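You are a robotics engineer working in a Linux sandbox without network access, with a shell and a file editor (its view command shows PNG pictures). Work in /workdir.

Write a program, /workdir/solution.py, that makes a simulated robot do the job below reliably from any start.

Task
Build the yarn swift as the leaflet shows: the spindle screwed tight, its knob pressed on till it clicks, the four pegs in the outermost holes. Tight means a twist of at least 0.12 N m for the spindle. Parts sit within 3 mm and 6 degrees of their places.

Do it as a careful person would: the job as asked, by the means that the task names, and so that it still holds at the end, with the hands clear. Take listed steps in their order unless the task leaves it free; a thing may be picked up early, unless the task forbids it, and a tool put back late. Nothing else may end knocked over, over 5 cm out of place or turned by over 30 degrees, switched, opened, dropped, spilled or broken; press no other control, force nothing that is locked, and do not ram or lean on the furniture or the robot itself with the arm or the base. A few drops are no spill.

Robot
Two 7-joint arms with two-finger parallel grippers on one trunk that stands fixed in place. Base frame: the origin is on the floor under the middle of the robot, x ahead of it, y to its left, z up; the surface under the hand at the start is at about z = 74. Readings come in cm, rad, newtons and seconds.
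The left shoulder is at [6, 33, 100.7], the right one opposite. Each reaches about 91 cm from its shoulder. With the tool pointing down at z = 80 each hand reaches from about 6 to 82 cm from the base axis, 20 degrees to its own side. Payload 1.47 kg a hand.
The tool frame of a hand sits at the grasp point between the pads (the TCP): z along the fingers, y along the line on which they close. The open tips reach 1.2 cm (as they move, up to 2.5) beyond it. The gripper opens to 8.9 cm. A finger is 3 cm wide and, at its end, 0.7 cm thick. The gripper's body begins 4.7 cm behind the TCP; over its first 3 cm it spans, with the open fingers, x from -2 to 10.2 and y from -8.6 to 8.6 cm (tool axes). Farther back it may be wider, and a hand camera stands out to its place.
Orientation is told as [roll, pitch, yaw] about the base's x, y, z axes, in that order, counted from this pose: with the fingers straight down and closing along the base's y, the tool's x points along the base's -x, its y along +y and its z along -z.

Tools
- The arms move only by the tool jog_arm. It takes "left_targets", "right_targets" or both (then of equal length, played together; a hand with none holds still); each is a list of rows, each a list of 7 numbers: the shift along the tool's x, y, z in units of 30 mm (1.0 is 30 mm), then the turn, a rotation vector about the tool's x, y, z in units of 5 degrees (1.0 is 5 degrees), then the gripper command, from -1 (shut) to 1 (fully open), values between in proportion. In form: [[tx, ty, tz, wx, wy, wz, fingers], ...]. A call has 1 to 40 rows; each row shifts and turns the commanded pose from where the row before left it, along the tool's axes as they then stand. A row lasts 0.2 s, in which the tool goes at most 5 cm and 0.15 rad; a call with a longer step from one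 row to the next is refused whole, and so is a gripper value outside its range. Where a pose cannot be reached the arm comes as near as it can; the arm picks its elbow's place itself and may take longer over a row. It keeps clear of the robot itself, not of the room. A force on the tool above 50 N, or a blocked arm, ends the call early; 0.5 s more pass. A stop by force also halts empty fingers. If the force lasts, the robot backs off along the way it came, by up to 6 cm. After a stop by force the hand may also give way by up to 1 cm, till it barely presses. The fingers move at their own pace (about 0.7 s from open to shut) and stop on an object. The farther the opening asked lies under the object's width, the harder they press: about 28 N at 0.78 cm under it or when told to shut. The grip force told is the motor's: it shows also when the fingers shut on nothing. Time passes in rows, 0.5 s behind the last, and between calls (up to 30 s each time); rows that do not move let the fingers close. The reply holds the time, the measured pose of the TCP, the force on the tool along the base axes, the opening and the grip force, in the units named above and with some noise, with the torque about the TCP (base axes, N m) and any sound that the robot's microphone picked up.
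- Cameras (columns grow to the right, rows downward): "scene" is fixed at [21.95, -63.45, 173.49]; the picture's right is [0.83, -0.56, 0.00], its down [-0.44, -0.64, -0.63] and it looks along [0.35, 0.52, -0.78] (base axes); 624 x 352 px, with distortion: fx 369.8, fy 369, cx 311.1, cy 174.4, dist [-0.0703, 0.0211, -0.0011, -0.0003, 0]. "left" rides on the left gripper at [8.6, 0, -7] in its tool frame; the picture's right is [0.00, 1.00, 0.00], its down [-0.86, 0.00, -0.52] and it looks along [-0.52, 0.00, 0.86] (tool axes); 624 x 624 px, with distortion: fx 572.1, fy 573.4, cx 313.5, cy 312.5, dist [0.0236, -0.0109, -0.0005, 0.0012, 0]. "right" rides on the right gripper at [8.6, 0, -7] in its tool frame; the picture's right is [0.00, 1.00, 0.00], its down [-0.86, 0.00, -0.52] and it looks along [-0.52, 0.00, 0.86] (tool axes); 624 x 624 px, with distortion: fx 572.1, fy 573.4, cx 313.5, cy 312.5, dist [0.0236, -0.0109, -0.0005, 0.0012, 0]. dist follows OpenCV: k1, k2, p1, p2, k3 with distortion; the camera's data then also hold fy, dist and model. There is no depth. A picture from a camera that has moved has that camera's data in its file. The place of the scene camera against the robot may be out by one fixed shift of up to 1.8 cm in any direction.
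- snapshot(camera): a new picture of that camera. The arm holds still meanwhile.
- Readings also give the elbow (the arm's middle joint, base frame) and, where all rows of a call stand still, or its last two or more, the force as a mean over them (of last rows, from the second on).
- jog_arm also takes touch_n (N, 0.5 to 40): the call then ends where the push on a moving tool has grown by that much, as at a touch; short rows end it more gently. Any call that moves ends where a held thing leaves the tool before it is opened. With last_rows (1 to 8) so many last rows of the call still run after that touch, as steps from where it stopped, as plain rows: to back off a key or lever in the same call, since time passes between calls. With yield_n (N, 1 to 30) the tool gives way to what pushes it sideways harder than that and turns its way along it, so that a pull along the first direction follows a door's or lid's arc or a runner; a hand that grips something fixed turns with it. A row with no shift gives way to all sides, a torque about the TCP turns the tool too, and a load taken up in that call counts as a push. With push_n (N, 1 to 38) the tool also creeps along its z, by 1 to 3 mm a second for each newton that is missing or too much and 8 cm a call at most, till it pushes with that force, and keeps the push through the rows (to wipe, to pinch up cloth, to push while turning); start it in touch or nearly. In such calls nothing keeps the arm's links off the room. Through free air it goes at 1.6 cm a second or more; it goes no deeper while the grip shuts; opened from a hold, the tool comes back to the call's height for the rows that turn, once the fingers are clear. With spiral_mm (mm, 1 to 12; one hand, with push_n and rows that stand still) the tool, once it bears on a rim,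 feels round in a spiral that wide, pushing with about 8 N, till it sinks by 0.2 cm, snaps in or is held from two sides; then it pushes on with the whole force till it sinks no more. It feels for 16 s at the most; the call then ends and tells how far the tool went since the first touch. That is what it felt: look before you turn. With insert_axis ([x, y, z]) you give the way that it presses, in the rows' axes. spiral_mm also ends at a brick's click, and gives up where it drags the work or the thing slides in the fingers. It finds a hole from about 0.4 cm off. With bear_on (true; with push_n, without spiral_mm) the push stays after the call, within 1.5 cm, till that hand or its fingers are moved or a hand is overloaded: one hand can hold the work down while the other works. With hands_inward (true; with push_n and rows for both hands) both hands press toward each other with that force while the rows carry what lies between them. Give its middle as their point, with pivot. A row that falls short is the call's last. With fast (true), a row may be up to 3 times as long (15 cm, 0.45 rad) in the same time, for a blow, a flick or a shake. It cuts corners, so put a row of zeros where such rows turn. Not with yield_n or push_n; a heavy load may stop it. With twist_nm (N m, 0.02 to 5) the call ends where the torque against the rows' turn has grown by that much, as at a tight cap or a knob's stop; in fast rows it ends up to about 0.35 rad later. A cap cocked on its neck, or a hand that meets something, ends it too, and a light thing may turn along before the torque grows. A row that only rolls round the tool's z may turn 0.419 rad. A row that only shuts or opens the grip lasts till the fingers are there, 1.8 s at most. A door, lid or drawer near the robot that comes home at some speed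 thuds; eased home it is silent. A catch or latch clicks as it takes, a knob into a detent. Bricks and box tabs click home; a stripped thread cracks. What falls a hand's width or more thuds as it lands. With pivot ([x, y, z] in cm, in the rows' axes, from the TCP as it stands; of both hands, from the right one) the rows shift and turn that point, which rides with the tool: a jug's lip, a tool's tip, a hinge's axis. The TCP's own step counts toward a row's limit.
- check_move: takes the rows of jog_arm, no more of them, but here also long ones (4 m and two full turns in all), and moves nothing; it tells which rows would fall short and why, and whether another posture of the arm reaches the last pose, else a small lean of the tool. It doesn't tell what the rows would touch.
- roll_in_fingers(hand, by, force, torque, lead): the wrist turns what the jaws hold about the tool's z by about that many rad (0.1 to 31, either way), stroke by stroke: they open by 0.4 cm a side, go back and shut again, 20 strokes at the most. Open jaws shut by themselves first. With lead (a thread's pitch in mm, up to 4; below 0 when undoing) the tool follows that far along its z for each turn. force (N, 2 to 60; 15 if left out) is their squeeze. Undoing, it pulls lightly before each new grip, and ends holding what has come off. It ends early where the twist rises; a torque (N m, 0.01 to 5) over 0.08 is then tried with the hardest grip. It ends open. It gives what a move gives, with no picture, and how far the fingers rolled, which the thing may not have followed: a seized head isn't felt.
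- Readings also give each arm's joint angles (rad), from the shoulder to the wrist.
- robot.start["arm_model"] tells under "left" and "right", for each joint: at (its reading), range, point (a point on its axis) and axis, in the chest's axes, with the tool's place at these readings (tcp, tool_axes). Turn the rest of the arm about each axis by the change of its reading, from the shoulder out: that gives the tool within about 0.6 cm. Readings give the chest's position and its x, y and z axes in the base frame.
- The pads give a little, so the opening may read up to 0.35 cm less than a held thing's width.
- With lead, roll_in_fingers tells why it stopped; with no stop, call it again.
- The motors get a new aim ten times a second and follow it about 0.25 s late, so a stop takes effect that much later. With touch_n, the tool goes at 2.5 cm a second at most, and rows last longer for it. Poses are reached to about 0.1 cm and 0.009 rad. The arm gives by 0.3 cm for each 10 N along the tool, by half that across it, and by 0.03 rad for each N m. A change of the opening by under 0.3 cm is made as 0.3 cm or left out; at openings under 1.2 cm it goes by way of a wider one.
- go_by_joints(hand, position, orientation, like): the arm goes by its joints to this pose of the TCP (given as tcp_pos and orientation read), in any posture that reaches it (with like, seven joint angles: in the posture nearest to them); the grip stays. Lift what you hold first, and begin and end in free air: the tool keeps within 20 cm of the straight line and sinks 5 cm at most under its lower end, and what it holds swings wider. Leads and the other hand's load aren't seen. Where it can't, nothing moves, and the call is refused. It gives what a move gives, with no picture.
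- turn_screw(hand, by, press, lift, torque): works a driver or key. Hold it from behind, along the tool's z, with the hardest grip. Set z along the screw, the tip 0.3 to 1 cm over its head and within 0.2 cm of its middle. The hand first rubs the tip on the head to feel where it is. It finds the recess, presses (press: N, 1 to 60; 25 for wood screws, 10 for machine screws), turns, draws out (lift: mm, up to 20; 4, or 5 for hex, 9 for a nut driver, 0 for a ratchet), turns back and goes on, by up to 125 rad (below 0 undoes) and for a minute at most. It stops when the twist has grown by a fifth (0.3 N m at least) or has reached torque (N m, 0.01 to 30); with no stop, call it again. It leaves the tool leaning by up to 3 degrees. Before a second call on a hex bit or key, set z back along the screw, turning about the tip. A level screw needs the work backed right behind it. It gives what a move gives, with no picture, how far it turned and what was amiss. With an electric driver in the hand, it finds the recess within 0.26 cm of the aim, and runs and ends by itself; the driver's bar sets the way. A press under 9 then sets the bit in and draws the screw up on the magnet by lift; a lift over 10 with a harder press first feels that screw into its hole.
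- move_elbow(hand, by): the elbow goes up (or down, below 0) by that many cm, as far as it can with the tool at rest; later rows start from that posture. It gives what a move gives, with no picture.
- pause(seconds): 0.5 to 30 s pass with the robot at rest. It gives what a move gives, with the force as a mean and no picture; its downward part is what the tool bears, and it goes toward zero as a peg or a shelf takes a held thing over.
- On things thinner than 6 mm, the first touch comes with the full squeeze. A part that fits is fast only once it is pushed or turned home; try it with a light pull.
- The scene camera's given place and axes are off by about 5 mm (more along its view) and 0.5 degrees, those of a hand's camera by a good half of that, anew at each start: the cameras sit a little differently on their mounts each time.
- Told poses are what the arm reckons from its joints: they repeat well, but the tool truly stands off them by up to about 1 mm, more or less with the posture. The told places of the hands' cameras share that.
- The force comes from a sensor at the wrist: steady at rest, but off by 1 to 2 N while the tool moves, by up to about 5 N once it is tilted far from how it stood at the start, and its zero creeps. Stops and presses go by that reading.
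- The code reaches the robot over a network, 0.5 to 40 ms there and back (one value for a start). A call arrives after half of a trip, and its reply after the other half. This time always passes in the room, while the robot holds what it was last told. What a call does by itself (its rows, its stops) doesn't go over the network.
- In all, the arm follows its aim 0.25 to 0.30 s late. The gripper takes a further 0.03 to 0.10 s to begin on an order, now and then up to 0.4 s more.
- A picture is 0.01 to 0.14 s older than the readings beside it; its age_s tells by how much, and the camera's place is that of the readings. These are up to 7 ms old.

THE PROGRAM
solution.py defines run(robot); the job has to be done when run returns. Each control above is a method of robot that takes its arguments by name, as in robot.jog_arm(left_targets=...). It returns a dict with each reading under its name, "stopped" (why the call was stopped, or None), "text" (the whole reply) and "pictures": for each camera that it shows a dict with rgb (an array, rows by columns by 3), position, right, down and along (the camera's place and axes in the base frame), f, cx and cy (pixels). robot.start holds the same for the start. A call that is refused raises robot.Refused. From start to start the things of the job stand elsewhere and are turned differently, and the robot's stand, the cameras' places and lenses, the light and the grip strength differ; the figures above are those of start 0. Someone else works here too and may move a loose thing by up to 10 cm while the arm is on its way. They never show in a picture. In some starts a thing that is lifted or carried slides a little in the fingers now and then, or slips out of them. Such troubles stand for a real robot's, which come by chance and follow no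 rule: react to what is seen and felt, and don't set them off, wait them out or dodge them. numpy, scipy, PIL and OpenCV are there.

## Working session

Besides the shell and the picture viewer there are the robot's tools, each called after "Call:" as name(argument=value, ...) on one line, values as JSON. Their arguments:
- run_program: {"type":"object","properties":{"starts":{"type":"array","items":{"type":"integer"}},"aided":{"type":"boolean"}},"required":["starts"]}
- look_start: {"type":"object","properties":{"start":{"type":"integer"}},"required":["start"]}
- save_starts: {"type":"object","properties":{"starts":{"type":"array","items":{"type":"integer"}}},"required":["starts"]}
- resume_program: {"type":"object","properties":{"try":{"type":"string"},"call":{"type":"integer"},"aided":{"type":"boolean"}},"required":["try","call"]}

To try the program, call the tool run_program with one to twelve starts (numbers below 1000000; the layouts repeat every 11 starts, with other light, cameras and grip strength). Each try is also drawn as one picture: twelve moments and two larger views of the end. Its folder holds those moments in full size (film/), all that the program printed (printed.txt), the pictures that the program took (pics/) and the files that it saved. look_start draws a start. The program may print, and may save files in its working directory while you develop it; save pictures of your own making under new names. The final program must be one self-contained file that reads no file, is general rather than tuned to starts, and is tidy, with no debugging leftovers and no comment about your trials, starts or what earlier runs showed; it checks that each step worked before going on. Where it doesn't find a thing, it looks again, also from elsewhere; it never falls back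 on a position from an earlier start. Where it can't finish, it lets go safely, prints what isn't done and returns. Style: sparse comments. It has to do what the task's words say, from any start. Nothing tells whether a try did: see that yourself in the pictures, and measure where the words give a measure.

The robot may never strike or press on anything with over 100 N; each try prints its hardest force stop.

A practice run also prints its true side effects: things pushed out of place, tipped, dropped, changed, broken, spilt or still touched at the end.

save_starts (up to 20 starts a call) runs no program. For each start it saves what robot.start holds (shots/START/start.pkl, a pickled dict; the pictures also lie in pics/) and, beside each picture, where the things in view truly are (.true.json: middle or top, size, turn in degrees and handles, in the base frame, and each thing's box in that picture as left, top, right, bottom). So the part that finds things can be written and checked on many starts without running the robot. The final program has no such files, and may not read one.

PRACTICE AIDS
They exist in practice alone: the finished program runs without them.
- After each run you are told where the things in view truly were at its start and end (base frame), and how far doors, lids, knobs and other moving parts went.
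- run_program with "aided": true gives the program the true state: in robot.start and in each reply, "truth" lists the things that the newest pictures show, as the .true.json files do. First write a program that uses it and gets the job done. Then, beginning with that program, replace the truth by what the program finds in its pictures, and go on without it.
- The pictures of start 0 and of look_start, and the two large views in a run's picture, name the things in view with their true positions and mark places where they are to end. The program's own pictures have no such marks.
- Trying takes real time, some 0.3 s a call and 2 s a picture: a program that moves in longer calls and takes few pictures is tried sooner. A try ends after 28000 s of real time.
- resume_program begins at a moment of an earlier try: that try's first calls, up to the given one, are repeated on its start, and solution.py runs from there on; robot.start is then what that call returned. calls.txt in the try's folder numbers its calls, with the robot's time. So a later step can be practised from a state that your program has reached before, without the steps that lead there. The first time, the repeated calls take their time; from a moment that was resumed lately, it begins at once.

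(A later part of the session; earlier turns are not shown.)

View /workdir/v/a.png

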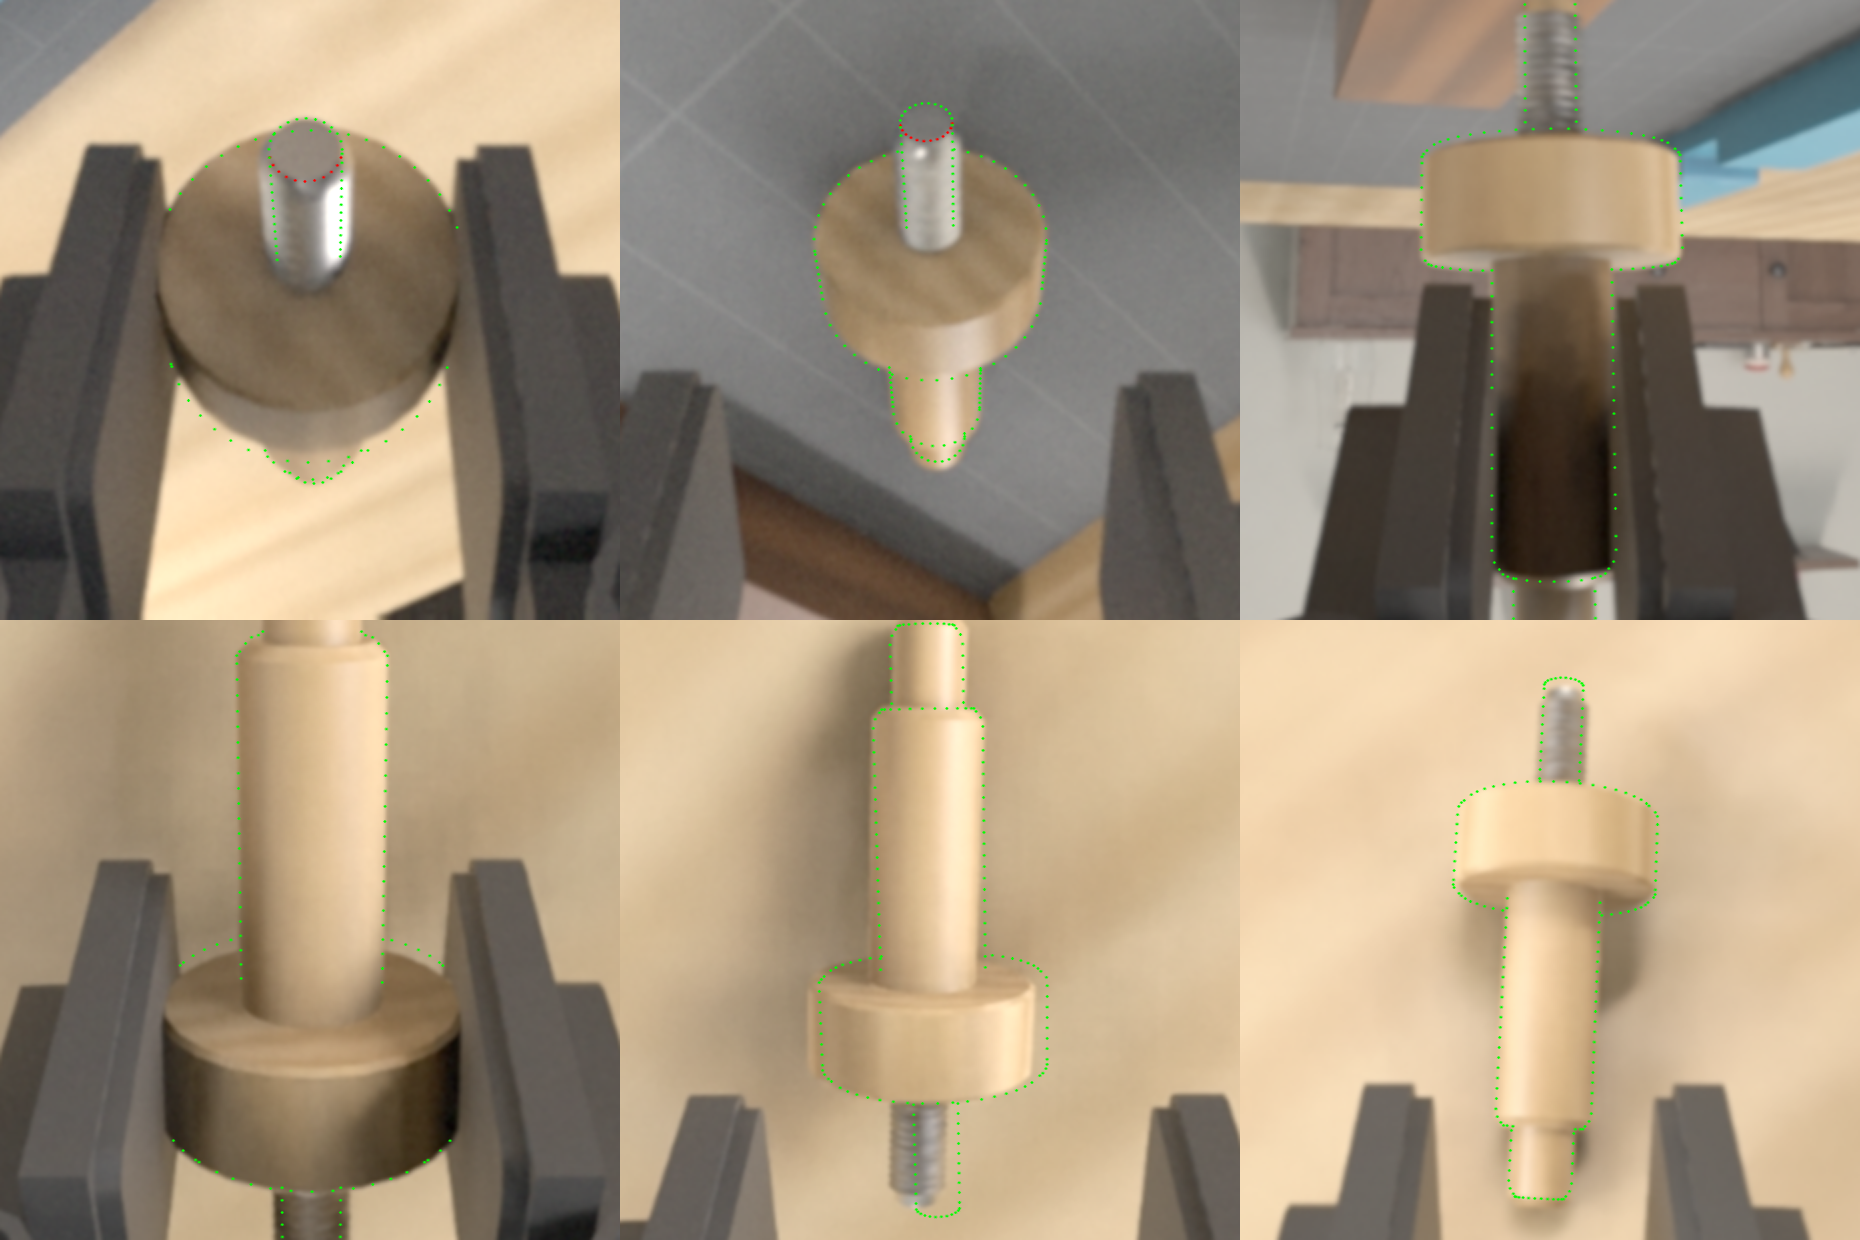

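```bash
cd /workdir && ls && wc -l src/*
```

```text
data
dev
pics
runs
shots
solution.py
src
start0
tab.py
v
  104 src/a_head.py
  210 src/b_shapes.py
   78 src/c_world.py
  220 src/d_arm.py
  220 src/e_sight.py
  274 src/f_find.py
  199 src/g_plan.py
  265 src/h_cell.py
  416 src/i_job.py
 1986 total
```

```bash
cd /workdir && cat src/a_head* src/b_shapes* src/c_world*
```

```text
"""Builds the yarn swift of the leaflet with two arms and their hand cameras. Lengths are in cm."""
import contextlib
import copy
import functools
import itertools

import cv2
import numpy as np
from scipy.optimize import linprog
from scipy.spatial.transform import Rotation

DEG = np.pi / 180
X, Y, Z = np.eye(3)
TOOL_DOWN = np.diag([-1.0, 1.0, -1.0])
TABLE, BOARD_TOP, ABOVE_PEGS = 74.0, 74.9, 85.3
TABLE_MIDDLE, TABLE_HALF = np.array([65.0, 0.0]), np.array([36.0, 66.0])
OPEN, LINK_RADIUS = 8.9, 6.0
LIKELY, SURE = 0.3, 0.55


# ---------------------------------------------------------------- geometry

def unit(v):
    return v / np.maximum(np.linalg.norm(v, axis=-1, keepdims=True), 1e-12)


def norm(v):
    return np.linalg.norm(v, axis=-1)


def turn(vector):
    return Rotation.from_rotvec(vector).as_matrix()


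def turn_of(matrix):
    return Rotation.from_matrix(matrix).as_rotvec()


def angle(a, b):
    return np.arccos(np.clip(np.sum(unit(a) * unit(b), axis=-1), -1, 1))


def swing(a, b):
    """The shortest turn that takes direction a to b."""
    axis = np.cross(a, b)
    if norm(axis) < 1e-9:
        axis = np.cross(a, X if abs(a[0]) < 0.9 else Y)
    return turn(unit(axis) * angle(a, b))


def wrap(a, period=2 * np.pi):
    return (a + period / 2) % period - period / 2


def heading(yaw):
    return np.array([np.cos(yaw), np.sin(yaw), 0.0])


class Pose:
    def __init__(self, p=(0, 0, 0), R=None):
        self.p = np.array(p, float)
        self.R = np.eye(3) if R is None else np.array(R, float)

    def __matmul__(self, other):
        return Pose(self(other.p), self.R @ other.R)

    def __call__(self, points):
        return np.asarray(points) @ self.R.T + self.p

    def local(self, points):
        return (np.asarray(points) - self.p) @ self.R

    def inv(self):
        return Pose(-self.R.T @ self.p, self.R.T)

    def moved(self, shift):
        return Pose(self.p + shift, self.R)

    def back(self, distance):
        return self.moved(-distance * self.axis)

    def turned(self, R, about):
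        return Pose(about + R @ (self.p - about), R @ self.R)

    def toward(self, other, share):
        return Pose(self.p + share * (other.p - self.p), turn(share * turn_of(other.R @ self.R.T)) @ self.R)

    def gap(self, other):
        return norm(self.p - other.p), norm(turn_of(self.R @ other.R.T))

    @property
    def axis(self):
        return self.R[:, 2]

    @property
    def yaw(self):
        return np.arctan2(self.R[1, 0], self.R[0, 0])


def level(p, yaw=0.0):
    return Pose(p, turn(Z * yaw))


CAMERA = Pose([8.64, 0, -7], turn(-Y * np.arcsin(0.51716)) @ turn(Z * np.pi / 2))


# ---------------------------------------------------------------- shapes

class Solid:
    """A shape made from a flat outline (counter-clockwise), with its edges, skin and distance field."""
    CELL = 0.025

    def __init__(self, outline, paints):
        self.outline = np.array(outline, float)
        count = len(self.outline)
        self.paints = [paints] * count if isinstance(paints, str) else paints
        self.runs = np.roll(self.outline, -1, 0) - self.outline
        self.normals = unit(self.runs[:, ::-1] * [1, -1])
        before = np.roll(self.normals, 1, 0)
        self.convex = before[:, 0] * self.normals[:, 1] - before[:, 1] * self.normals[:, 0] > 1e-6
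        self._edges, self._skin = [], []

    def add_edges(self, points, tangent, one, other, paint):
        rows = np.broadcast_arrays(points, tangent, one, other)
        self._edges.append([r.reshape(-1, 3) for r in rows] + [np.full(rows[0].size // 3, PAINTS.index(paint))])

    def add_skin(self, points, normal, paint):
        rows = np.broadcast_arrays(points, normal)
        self._skin.append([r.reshape(-1, 3) for r in rows] + [np.full(rows[0].size // 3, PAINTS.index(paint))])

    def along(self, i, spacing):
        count = int(np.ceil(norm(self.runs[i]) / spacing))
        return self.outline[i] + self.runs[i] * ((np.arange(count) + 0.5) / count)[:, None]

    def finish(self, outlines):
        self.points, self.tangents, self.one, self.other, self.paint = map(np.concatenate, zip(*self._edges))
        self.skin, self.skin_normals, self.skin_paint = map(np.concatenate, zip(*self._skin))
        self.sharp = np.sum(self.one * self.other, 1) < 0.5
        self.low, self.high = self.points.min(0), self.points.max(0)
        self.middle, self.radius = (self.low + self.high) / 2, norm(self.high - self.low) / 2
        self.corners = np.array(list(itertools.product(*zip(self.low, self.high))))
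        corners = np.concatenate(outlines)
        self.origin = corners.min(0) - 1.5
        mask = np.zeros(np.ceil((corners.max(0) + 1.5 - self.origin) / self.CELL).astype(int)[::-1], np.uint8)
        for outline in outlines:
            cv2.fillPoly(mask, [np.round((outline - self.origin) / self.CELL * 16).astype(np.int32)], 1, shift=4)
        outside, inside = (cv2.distanceTransform(m, cv2.DIST_L2, 5) for m in (1 - mask, mask))
        self.field = (outside - inside + mask) * self.CELL

    def balls(self):
        """Balls (x, y, z, radius) that cover the solid."""
        counts = np.ceil((self.high - self.low) / (0.7 if self.round else 1.1)).astype(int)
        cell = (self.high - self.low) / counts
        centres = self.low + cell * (np.indices(counts).reshape(3, -1).T + 0.5)
        centres = centres[self.distance(centres) < 0.3 * cell.max()]
        return np.c_[centres, np.full(len(centres), 0.7 * cell.max())]

    def flat_distance(self, a, b):
        cell = (np.stack([a, b], -1) - self.origin) / self.CELL
        near = np.clip(np.round(cell), 0, np.array(self.field.shape[::-1]) - 1).astype(int)
        beyond = np.maximum(norm(cell - near) - 1, 0) * self.CELL
        return self.field[near[..., 1], near[..., 0]] + beyond

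    def contour(self, eye, creases=True):
        """Which edge samples may show from the eye, and which of those lie on the silhouette."""
        sight = eye - self.points
        one, other = np.sum(sight * self.one, 1) > 0, np.sum(sight * self.other, 1) > 0
        index = np.flatnonzero((one != other) | (one & self.sharp & creases))
        return index, (one != other)[index]

    def hides(self, points, eye, margin):
        """Whether the solid, grown by margin, lies between the points and the eye."""
        ray = unit(eye - points) + 1e-9
        a, b = (self.low - 0.2 - points) / ray, (self.high + 0.2 - points) / ray
        enter = np.maximum(np.minimum(a, b).max(1), 0.1 + 3 * max(margin, 0))
        leave = np.minimum(np.maximum(a, b).min(1), norm(eye - points))
        hidden = np.zeros(len(points), bool)
        i = np.flatnonzero(leave > enter)
        if len(i):
            steps = enter[i, None] + (leave - enter)[i, None] * np.linspace(0, 1, 20)
            hidden[i] = (self.distance(points[i, None] + ray[i, None] * steps[..., None]) < margin).any(1)
        return hidden


class Lathe(Solid):
    """An outline of (radius, height) spun about z."""
    round = True

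    def __init__(self, outline, paints, facets=48):
        super().__init__(outline, paints)
        phi = np.arange(facets) * 2 * np.pi / facets

        def spin(flat, at):
            flat = np.atleast_2d(flat)[:, None]
            return np.stack(np.broadcast_arrays(flat[..., 0] * np.cos(at), flat[..., 0] * np.sin(at), flat[..., 1]), -1)

        half = np.pi / facets
        for i, (corner, run, normal) in enumerate(zip(self.outline, self.runs, self.normals)):
            if corner[0] > 0 and self.convex[i]:
                at = phi if corner[0] > 0.75 else phi[::2]
                self.add_edges(spin(corner, at), spin([1, 0], at + np.pi / 2), spin(self.normals[i - 1], at),
                               spin(normal, at), self.paints[i])
            if corner[0] + run[0] / 2 > 0:
                self.add_skin(spin(self.along(i, 0.35), phi[::3]), spin(normal, phi[::3]), self.paints[i])
                if abs(run[1]) > 0:
                    self.add_edges(spin(self.along(i, 0.15), phi), spin(unit(run), phi), spin(normal, phi - half),
                                   spin(normal, phi + half), self.paints[i])
        self.finish([self.outline, self.outline * [-1, 1]])

    def distance(self, points):
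        return self.flat_distance(np.hypot(points[..., 0], points[..., 1]), points[..., 2])


class Prism(Solid):
    """An outline in (x, z) drawn out along y, with bores (x, radius, bottom, top) along z."""
    round = False

    def __init__(self, outline, width, paint, bores=(), spacing=0.3):
        super().__init__(outline, paint)
        self.half, self.bores = width / 2, bores

        def lift(flat, y=0.0):
            flat = np.atleast_2d(flat)[:, None]
            return np.stack(np.broadcast_arrays(flat[..., 0], np.atleast_1d(y), flat[..., 1]), -1)

        count = int(np.ceil(width / spacing))
        across = (np.arange(count) + 0.5) * width / count - self.half
        for i, (corner, run, normal) in enumerate(zip(self.outline, self.runs, self.normals)):
            if self.convex[i]:
                self.add_edges(lift(corner, across), Y, lift(self.normals[i - 1]), lift(normal), paint)
            self.add_skin(lift(self.along(i, 2 * spacing), across[::2]), lift(normal), paint)
            for side in (-1, 1):
                self.add_edges(lift(self.along(i, spacing), side * self.half), lift(unit(run)), lift(normal),
                               side * Y, paint)
                self.add_skin(lift(self.along(i, 2 * spacing) - 0.1 * normal, side * self.half), side * Y, paint)
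        out = np.array([heading(a) for a in np.arange(24) * np.pi / 12])
        for x, radius, bottom, top in bores:
            for z, normal in ((bottom, -Z), (top, Z)):
                self.add_edges([x, 0, z] + radius * out, np.cross(Z, out), -out, normal, paint)
        self.finish([self.outline])

    def distance(self, points):
        flat, side = self.flat_distance(points[..., 0], points[..., 2]), np.abs(points[..., 1]) - self.half
        distance = np.hypot(np.maximum(flat, 0), np.maximum(side, 0)) + np.minimum(np.maximum(flat, side), 0)
        for x, radius, _, _ in self.bores:
            distance = np.maximum(distance, radius - np.hypot(points[..., 0] - x, points[..., 1]))
        return distance


def block(length, width, height, paint, bores=(), spacing=0.3):
    outline = [(-length / 2, 0), (length / 2, 0), (length / 2, height), (-length / 2, height)]
    return Prism(outline, width, paint, bores, spacing)


def lap_bar(length, width, height, paint, notch_up, bore, holes=()):
    a, n, h = length / 2, width / 2 + 0.03, height
    outline = [(-a, 0), (a, 0), (a, h), (n + 0.1, h), (n, h - 0.1), (n, h / 2), (-n, h / 2), (-n, h - 0.1),
               (-n - 0.1, h), (-a, h)]
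    if not notch_up:
        outline = [(-x, h - z) for x, z in outline]
    bores = [(0, bore, 0, h / 2) if notch_up else (0, bore, h / 2, h)] + [(x, 0.54, 0, h) for x in holes]
    return Prism(outline, width, paint, bores)


def ring(outer, inner, height, paint):
    return Lathe([(inner, 0), (outer, 0), (outer, height), (inner, height)], paint)


def dome(radius, centre, start, count):
    return [(radius * np.sin(a), centre + radius * np.cos(a)) for a in np.linspace(start, 0, count)]


# The least and the most of log(red / green), log(blue / green) and log brightness against the grey board.
COLOURS = {
    "wood": [(0.15, -0.47, 0.0), (0.29, -0.24, 1.4)],
    "dark": [(0.22, -0.42, -0.9), (0.46, -0.14, 0.5)],
    "blue": [(-0.75, 0.06, -0.9), (-0.3, 0.26, 1.4)],
    "white": [(-0.04, -0.13, 0.45), (0.09, 0.03, 1.4)],
    "yellow": [(0.05, -1.3, 0.0), (0.25, -0.68, 1.4)],
    "green": [(-0.8, -0.65, -0.8), (-0.38, -0.35, 0.9)],
    "pink": [(0.36, 0.05, 0.0), (0.68, 0.22, 1.4)],
    "red": [(0.65, -0.3, -0.6), (1.4, 0.0, 1.2)],
    "grey": [(-0.05, -0.06, -0.6), (0.05, 0.06, 0.35)],
    "steel": [(-0.06, -0.12, -0.8), (0.1, 0.06, 1.2)],
}
PAINTS = list(COLOURS)
PEG_HOLE, CRANK_HOLE, KNOB_CENTRE = 15.5, 6.0, 0.9 * Z
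ARM_HOLES = [side * (PEG_HOLE - 3 * i) for side in (-1, 1) for i in range(3)]
SHAPES = {
    "foot": lap_bar(23, 3.6, 2.4, "dark", True, 0.4),
    "cross foot": lap_bar(23, 3.6, 2.4, "wood", False, 0.45),
    "blue arm": lap_bar(34, 3, 1.8, "blue", True, 0.73, ARM_HOLES),
    "white arm": lap_bar(34, 3, 1.8, "white", False, 0.73, ARM_HOLES + [CRANK_HOLE]),
    "washer": ring(2.07, 0.73, 0.8, "white"),
    "hub disc": ring(1.7, 0.73, 0.8, "yellow"),
    "spindle": Lathe([(0, 0), (0.3, 0), (0.3, 2.0), (1.42, 2.0), (1.5, 2.08), (1.5, 3.22), (1.42, 3.3), (0.69, 3.3),
                      (0.69, 6.55), (0.58, 6.7), (0.45, 6.7), (0.45, 7.55), (0.35, 7.7), (0, 7.7)],
                     ["steel"] * 2 + ["wood"] * 12),
    "knob": Lathe([(0, 1.2), (0.48, 1.2), (0.48, 0)] + dome(1.4, 0.9, 2.27, 10), "green"),
    "peg": Lathe([(0, 0), (0.38, 0), (0.5, 0.15), (0.5, 1.5), (1.2, 1.5), (1.2, 1.9), (0.65, 2.45)]
                 + dome(1.0, 8.6, 2.43, 9), ["wood"] * 7 + ["pink"] * 9),
    "crank pin": Lathe([(0, 0), (0.38, 0), (0.5, 0.15), (0.5, 1.5), (0.9, 1.5), (0.9, 2.1), (0.4, 2.1), (0.4, 6.05),
                        (0.3, 6.2), (0, 6.2)], "wood"),
    "crank grip": Lathe([(0.46, 0), (0.8, 0), (1.05, 0.8), (1.05, 2.8), (0.8, 3.6), (0.46, 3.6)], "red"),
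    "board": Prism([(-17, -1), (17, -1), (17, 0.9), (-17, 0.9)], 82, "grey", spacing=1.0),
    "long rack": block(22.5, 3.55, 2, "dark", [(x, 0.54, 0, 2) for x in (-9.45, -3.15, 3.15, 9.45)]),
    "short rack": block(10.9, 3.55, 2, "dark", [(3.75, 0.54, 0, 2), (-3.75, 0.45, 0, 2)]),
    "rail": block(4.8, 1, 0.6, "dark"),
    "dowel": Lathe([(0, 0), (0.35, 0), (0.35, 1.1), (0, 1.1)], "dark"),
    "leaflet": Prism([(0, 0), (19.3, 0), (14, 26.5), (13.5, 26.5)], 42, "white", spacing=1.0),
}
FIXTURES = [("long rack", 10.5, -27.45, 90), ("short rack", 10, 23.75, 90), ("dowel", 10, 35.4, 0)]
FIXTURES += [("rail", -1.5, y, 0) for y in (-17.2, -19.8, -26.4, -28.6)]


# ---------------------------------------------------------------- things and room

class Trouble(Exception):
    """A step did not go as planned; the message tells what was seen or felt."""


class Moved(Trouble):
    """The swift was found away from where it had been."""


class Thing:
    def __init__(self, kind, pose, loose=True, shape=None):
        self.kind, self.shape, self.pose, self.loose = kind, shape or SHAPES[kind], pose, loose
        self.entry, self.station = 0.0, None

    def at(self, pose):
        return Thing(self.kind, pose, self.loose)

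    @property
    def middle(self):
        return self.pose(self.shape.middle)


def clearance(centres, radii, things, cap=2.0):
    """The least gap between each set of balls (centres [..., ball, 3]) and the things or the table."""
    radii = np.broadcast_to(radii, centres.shape[:-1])
    gap = np.minimum(centres[..., 2] - TABLE - radii, cap)
    flat = centres.reshape(-1, 3)
    low, high = flat.min(0) - radii.max() - cap, flat.max(0) + radii.max() + cap
    for thing in things:
        box = thing.pose(thing.shape.corners)
        if (box.min(0) > high).any() or (box.max(0) < low).any():
            continue
        near = centres[..., 2] - radii - box[:, 2].max() < gap
        local = thing.pose.local(centres[near])
        gap[near] = np.minimum(gap[near], thing.shape.distance(local) - radii[near])
    return gap.min(-1)


def finger_reach(width):
    """How far the fingertips stand beyond the TCP."""
    return np.sqrt(5.5 ** 2 - (width / 2 - 0.9) ** 2) - 2.94


@functools.lru_cache(None)
def hand_balls(width):
    """Balls (x, y, z, radius) that cover the hand in the tool frame; the fingers' come first."""
    y, z = width / 2, finger_reach(width)
    finger = [(x, y + 0.35, z - back, 0.35) for x in (-1.22, -0.6, 0, 0.6, 1.22) for back in np.arange(0.33, 4, 0.57)]
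    finger += [(x, y + 0.35, z - 0.13, 0.13) for x in (-1.38, 1.38)]
    finger += [(x, y + 0.95, z - back, 0.45) for x in (-0.4, 0.4) for back in (1.4, 2.1, 2.8, 3.5, 4.2)]
    hinge = np.array([y + 1.0, z - 4.8])
    knuckle = np.array([np.interp(width, [0, 4.4, 8.9], at) for at in ([4.7, 6.4, 8.0], [-4.3, -5.3, -6.8])])
    finger += [(x, *(hinge + share * ([2.0, -6.8] - hinge)), 0.7) for x in (-0.9, 0.9) for share in (0, 0.4)]
    finger += [(0, *(hinge + share * (knuckle - hinge)), 1.1) for share in (0.4, 0.7, 1)]
    body = [(x, y, -6.1, 1.7) for x in (-1.1, 1.1) for y in (-4.1, -2, 0, 2, 4.1)]
    body += [(0, y, -9.6, 3.5) for y in (-2.7, 0, 2.7)] + [(0, y, -13.8, 4.2) for y in (-1.9, 1.9)]
    body += [(0, 0, z, 4.7) for z in (-17.5, -21.5, -25.5)]
    body += [(9.0, 0, -8.1, 2.7), (6.3, 0, -10.0, 1.4), (4.5, 0, -11.2, 1.4), (-4.3, 0, -10.2, 2.9)]
    finger = np.array(finger)
    return np.concatenate([finger, finger * [1, -1, 1, 1], body])


def placed(balls, p, R):
    """The centres of balls that ride with many tool poses."""
    return p[:, None] + balls[..., :3] @ R.transpose(0, 2, 1)


def stack(poses):
    return np.array([pose.p for pose in poses]), np.array([pose.R for pose in poses])


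def line(start, end, step=1.0, step_turn=0.08):
    distance, twist = start.gap(end)
    count = int(max(1, np.ceil(distance / step), np.ceil(twist / step_turn)))
    return [start.toward(end, (i + 1) / count) for i in range(count)]
```

```bash
cd /workdir && cat src/d_arm*
```

```text
# ---------------------------------------------------------------- arms

class Chain:
    """The kinematics of one arm, for many postures at once."""

    def __init__(self, model, chest):
        self.at = np.array(model["at"])
        self.low, self.high = np.array(model["range"]).T + [[0.12], [-0.12]]
        self.low[3] = 0.72
        self.points, self.axes = chest(model["point"]), unit(np.array(model["axis"])) @ chest.R.T
        self.tool = chest @ Pose(model["tcp"], turn(turn_of(np.array(model["tool_axes"]).T)))
        self.cross = np.array([np.cross(np.eye(3), axis) for axis in self.axes])
        self.shoulder = self.points[1]

    def forward(self, q):
        R, shift, points, axes = np.tile(np.eye(3), (len(q), 1, 1)), 0, [], []
        for change, point, axis, cross in zip((q - self.at).T[..., None, None], self.points, self.axes, self.cross):
            points.append(R @ point + shift)
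            axes.append(R @ axis)
            R = R @ (np.eye(3) + np.sin(change) * cross + (1 - np.cos(change)) * (cross @ cross))
            shift = points[-1] - R @ point
        return R @ self.tool.p + shift, R @ self.tool.R, np.stack(points, 1), np.stack(axes, 1)

    def rough(self, p, R):
        """The wrist's place from the shoulder and the last joint's angle, roughly, with the elbow up."""
        z = R[..., 2]
        back = p - 24.7 * z - self.shoulder
        outward = unit(back * [1, 1, 0]) + 0.2 * Z
        outward = unit(outward - z * np.sum(outward * z, -1, keepdims=True))
        return back - 7.6 * outward, np.arctan2(-np.sum(outward * R[..., 1], -1), np.sum(outward * R[..., 0], -1))

    def solve(self, p, R, seed=None):
        """Elbow-up joint angles for tool poses, and by how much they miss (cm)."""
        wrist, roll = self.rough(p, R)
        q = np.tile([0, 0.6, 0, 1.4, 0, 1.0, 0] if seed is None else seed, (len(p), 1))
        if seed is None:
            q[:, 0], q[:, 6] = np.arctan2(wrist[:, 1], wrist[:, 0]) * np.sign(self.axes[0, 2]), roll * self.roll_sign
        ease = np.array([1, 1, 0.3, 1, 1, 1, 1])
        for _ in range(24):
            q = np.clip(q, self.low, self.high)
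            at, frame, points, axes = self.forward(q)
            error = np.hstack([(p - at) / 30, np.cross(frame, R, axis=1).sum(2) / 2])
            J = np.concatenate([np.cross(axes, at[:, None] - points) / 30, axes], 2) * ease[:, None]
            step = ease * (J @ np.linalg.solve(J.transpose(0, 2, 1) @ J + 0.002 * np.eye(6), error[..., None]))[..., 0]
            q = q + step / np.maximum(1, np.abs(step).max(1, keepdims=True) / 0.4)
        return np.clip(q, self.low, self.high), 30 * norm(error) + 30 * (np.sum(frame * R, (1, 2)) < 2)

    @property
    def roll_sign(self):
        return np.sign(self.axes[6] @ self.tool.axis)

    def link_balls(self, q):
        """The centres of balls of LINK_RADIUS that cover the wrist and the forearm."""
        points = self.forward(q)[2]
        return np.stack([points[:, 5] + share * (points[:, 3] - points[:, 5]) for share in (0, 0.25, 0.5, 1)], 1)


class Arm:
    def __init__(self, cell, name):
        self.cell, self.name, self.side = cell, name, 1 if name == "left" else -1
        start = cell.reading
        chest = Pose(start["chest position"], turn(turn_of(np.array(start["chest axes"]).T)))
        self.chain = Chain(start["arm_model"][name], chest)
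        self.opening, self.mount, self.tint = OPEN, CAMERA, np.ones(3)
        self.held = self.hold = None
        self.span, self.offset = 0.0, np.zeros(3)

    def read(self, key):
        return np.array(self.cell.reading[f"{self.name}_{key}"], float)

    @property
    def pose(self):
        """The tool's pose, corrected by the offset that the last close pictures showed."""
        axes = Rotation.from_euler("xyz", self.read("orientation")).as_matrix() @ TOOL_DOWN
        return Pose(self.read("tcp_pos") + self.offset, axes)

    @property
    def width(self):
        return round(float(np.clip(self.read("width"), 0, OPEN)), 1)

    def call(self, control, **arguments):
        try:
            self.cell.reading = getattr(self.cell.robot, control)(**arguments)
        except self.cell.robot.Refused as refusal:
            raise Trouble(f"the robot refused {control}: {refusal}") from None
        if self.held:
            self.held.pose = self.pose @ self.hold
        return self.cell.reading["stopped"]

    def rows(self, path, still=0):
        grip = float(np.clip(2 * self.opening / OPEN - 1, -1, 1))
        steps = [a.inv() @ b for a, b in zip([self.pose] + path, path)] + [Pose()] * still
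        return [[*map(float, step.p / 3), *map(float, turn_of(step.R) / (5 * DEG)), grip] for step in steps]

    def follow(self, path, still=0, **options):
        """Runs through the poses; returns why it stopped early, if it did."""
        rows = self.rows(path, still)
        for i in range(0, len(rows), 40):
            stopped = self.call("jog_arm", **{f"{self.name}_targets": rows[i:i + 40]}, **options)
            if self.held and self.width < 0.55 * self.span:
                thing, self.held = self.held, None
                self.cell.lose(thing)
                raise Trouble(f"the {thing.kind} left the fingers")
            if stopped:
                return stopped
            aim = path[min(i + 39, len(path) - 1)] if path else self.pose
            if "push_n" not in options and self.pose.gap(aim) @ np.array([1, 10]) > 1.6:
                raise Trouble(f"the {self.name} arm fell short of its way")
        return None

    def run(self, path, still=0):
        stopped = self.follow(path, still)
        if stopped:
            raise Trouble(stopped)

    def feel(self, goal, force=4.0, step=0.4):
        """Goes straight to the goal; returns whether a touch ended the way."""
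        return bool(self.follow(line(self.pose, goal, step, 0.04), touch_n=force))

    def settle(self, goal, within=0.04):
        for _ in range(4):
            if self.pose.gap(goal) @ np.array([1, 3]) < within + 0.015:
                break
            self.run(line(self.pose, goal, 1.5), still=2)

    def fingers(self, opening):
        self.opening = opening
        return self.follow([], still=2)

    def balls(self, width=None):
        balls = hand_balls(self.width if width is None else width)
        if self.held:
            own = self.held.shape.balls
            balls = np.concatenate([balls, np.c_[self.hold(own[:, :3]), own[:, 3]]])
        return balls

    def room(self, path, things, width=None, cap=2.0):
        balls = self.balls(width)
        return clearance(placed(balls, *stack(path)), balls[:, 3], things, cap)

    def reaches(self, p, R, things=()):
        q, miss = self.chain.solve(p, R)
        return (miss < 0.1) & (clearance(self.chain.link_balls(q), LINK_RADIUS, things) > 0)

    def way(self, goal, things, width):
        """A free way to the goal: up as far as needed, across by the joints, and down."""
        start, chain = self.pose, self.chain
        wanted = np.minimum(self.room([start, goal], things, width) - 0.15, 1.5)
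        direct = line(start, goal, 1.0)
        if start.gap(goal) @ np.array([1, 30]) < 20 and self.reaches(*stack(direct)).all():
            if self.room(direct, things, width).min() > wanted.min():
                return line(start, goal, 2.5)
        now, balls = self.read("joint angles"), self.balls(width)
        lowest = min(start.p[2], goal.p[2]) + 1
        if norm((goal.p - start.p)[:2]) > 15:
            lowest = max(lowest, ABOVE_PEGS + max(np.max(balls[:, 3] - balls[:, :3] @ pose.R[2]) for pose in (start, goal)))
        for height in np.arange(lowest, 116, 2.5):
            up, down = (pose.moved(Z * max(height - pose.p[2], 0)) for pose in (start, goal))
            a = chain.solve(*stack([up]), seed=now)[0][0]
            b = chain.solve(*stack([down]), seed=chain.solve(*stack([goal]))[0][0])[0][0]
            q = a + np.linspace(0, 1, int(np.abs(b - a).max() / 0.02) + 2)[:, None] * (b - a)
            across = [Pose(p, R) for p, R in zip(*chain.forward(q)[:2])]
            rise, fall = line(start, across[0]), line(across[-1], goal)
            if (self.room(across, things, width).min() > 1.5 and self.room(rise, things, width).min() > wanted[0]
                    and self.room(fall, things, width).min() > wanted[1]
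                    and clearance(chain.link_balls(q), LINK_RADIUS, things).min() > 0):
                pace = 2.5 if self.held else 3.5
                return (line(start, across[0], 2.0) + thin(across, pace) + line(across[-1], goal, 2.0))
        raise Trouble(f"no free way for the {self.name} hand")

    def travel(self, goal, opening=None):
        """Goes to a pose in free air and comes to rest there."""
        self.cell.make_way_for(self)
        self.glide(goal, opening)

    def glide(self, goal, opening=None):
        things = [thing for thing in self.cell.things if thing is not self.held]
        if opening is not None and not self.held:
            if self.room([self.pose], things, round(opening, 1))[0] > 0.5:
                self.opening = opening
        width = self.width if self.held else round(max(self.opening, self.width), 1)
        self.run(self.way(goal, things, width), still=3)
        if opening is not None and abs(opening - self.opening) > 0.05 and not self.held:
            self.fingers(opening)
        elbow = self.chain.forward(self.chain.solve(*stack([goal]))[0])[2][0, 3]
        if norm(self.read("elbow") - elbow) > 8 and self.read("elbow")[2] < elbow[2] - 1:
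            self.call("move_elbow", hand=self.name, by=float(elbow[2] - self.read("elbow")[2]))
            self.run(line(self.pose, goal), still=3)

    def jump(self, goal):
        """Goes by the joints into the elbow-up posture at a pose high above the table."""
        self.call("go_by_joints", hand=self.name, position=goal.p.tolist(),
                  orientation=Rotation.from_matrix(goal.R @ TOOL_DOWN).as_euler("xyz").tolist(),
                  like=self.chain.solve(*stack([goal]))[0][0].tolist())

    @property
    def rest(self):
        return Pose([50, 58 * self.side, 103], tool_axes(np.pi + 0.5 * self.side))

    def picture(self):
        return self.cell.robot.snapshot(camera=self.name)["pictures"][self.name], float(self.read("width"))

    def view(self, picture=None):
        return View(*(picture or self.picture()), self.mount, self.tint)


def tool_axes(yaw, lean=0.0):
    return turn(Z * yaw) @ turn(Y * lean) @ TOOL_DOWN


def thin(path, step):
    """As few of the poses as make rows of the given pace."""
    kept = [path[0]]
    for pose, following in zip(path[1:], path[2:]):
        distance, twist = kept[-1].gap(following)
        if distance > step or twist > 0.04 * step:
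            kept.append(pose)
    return kept[1:] + path[-1:]
```

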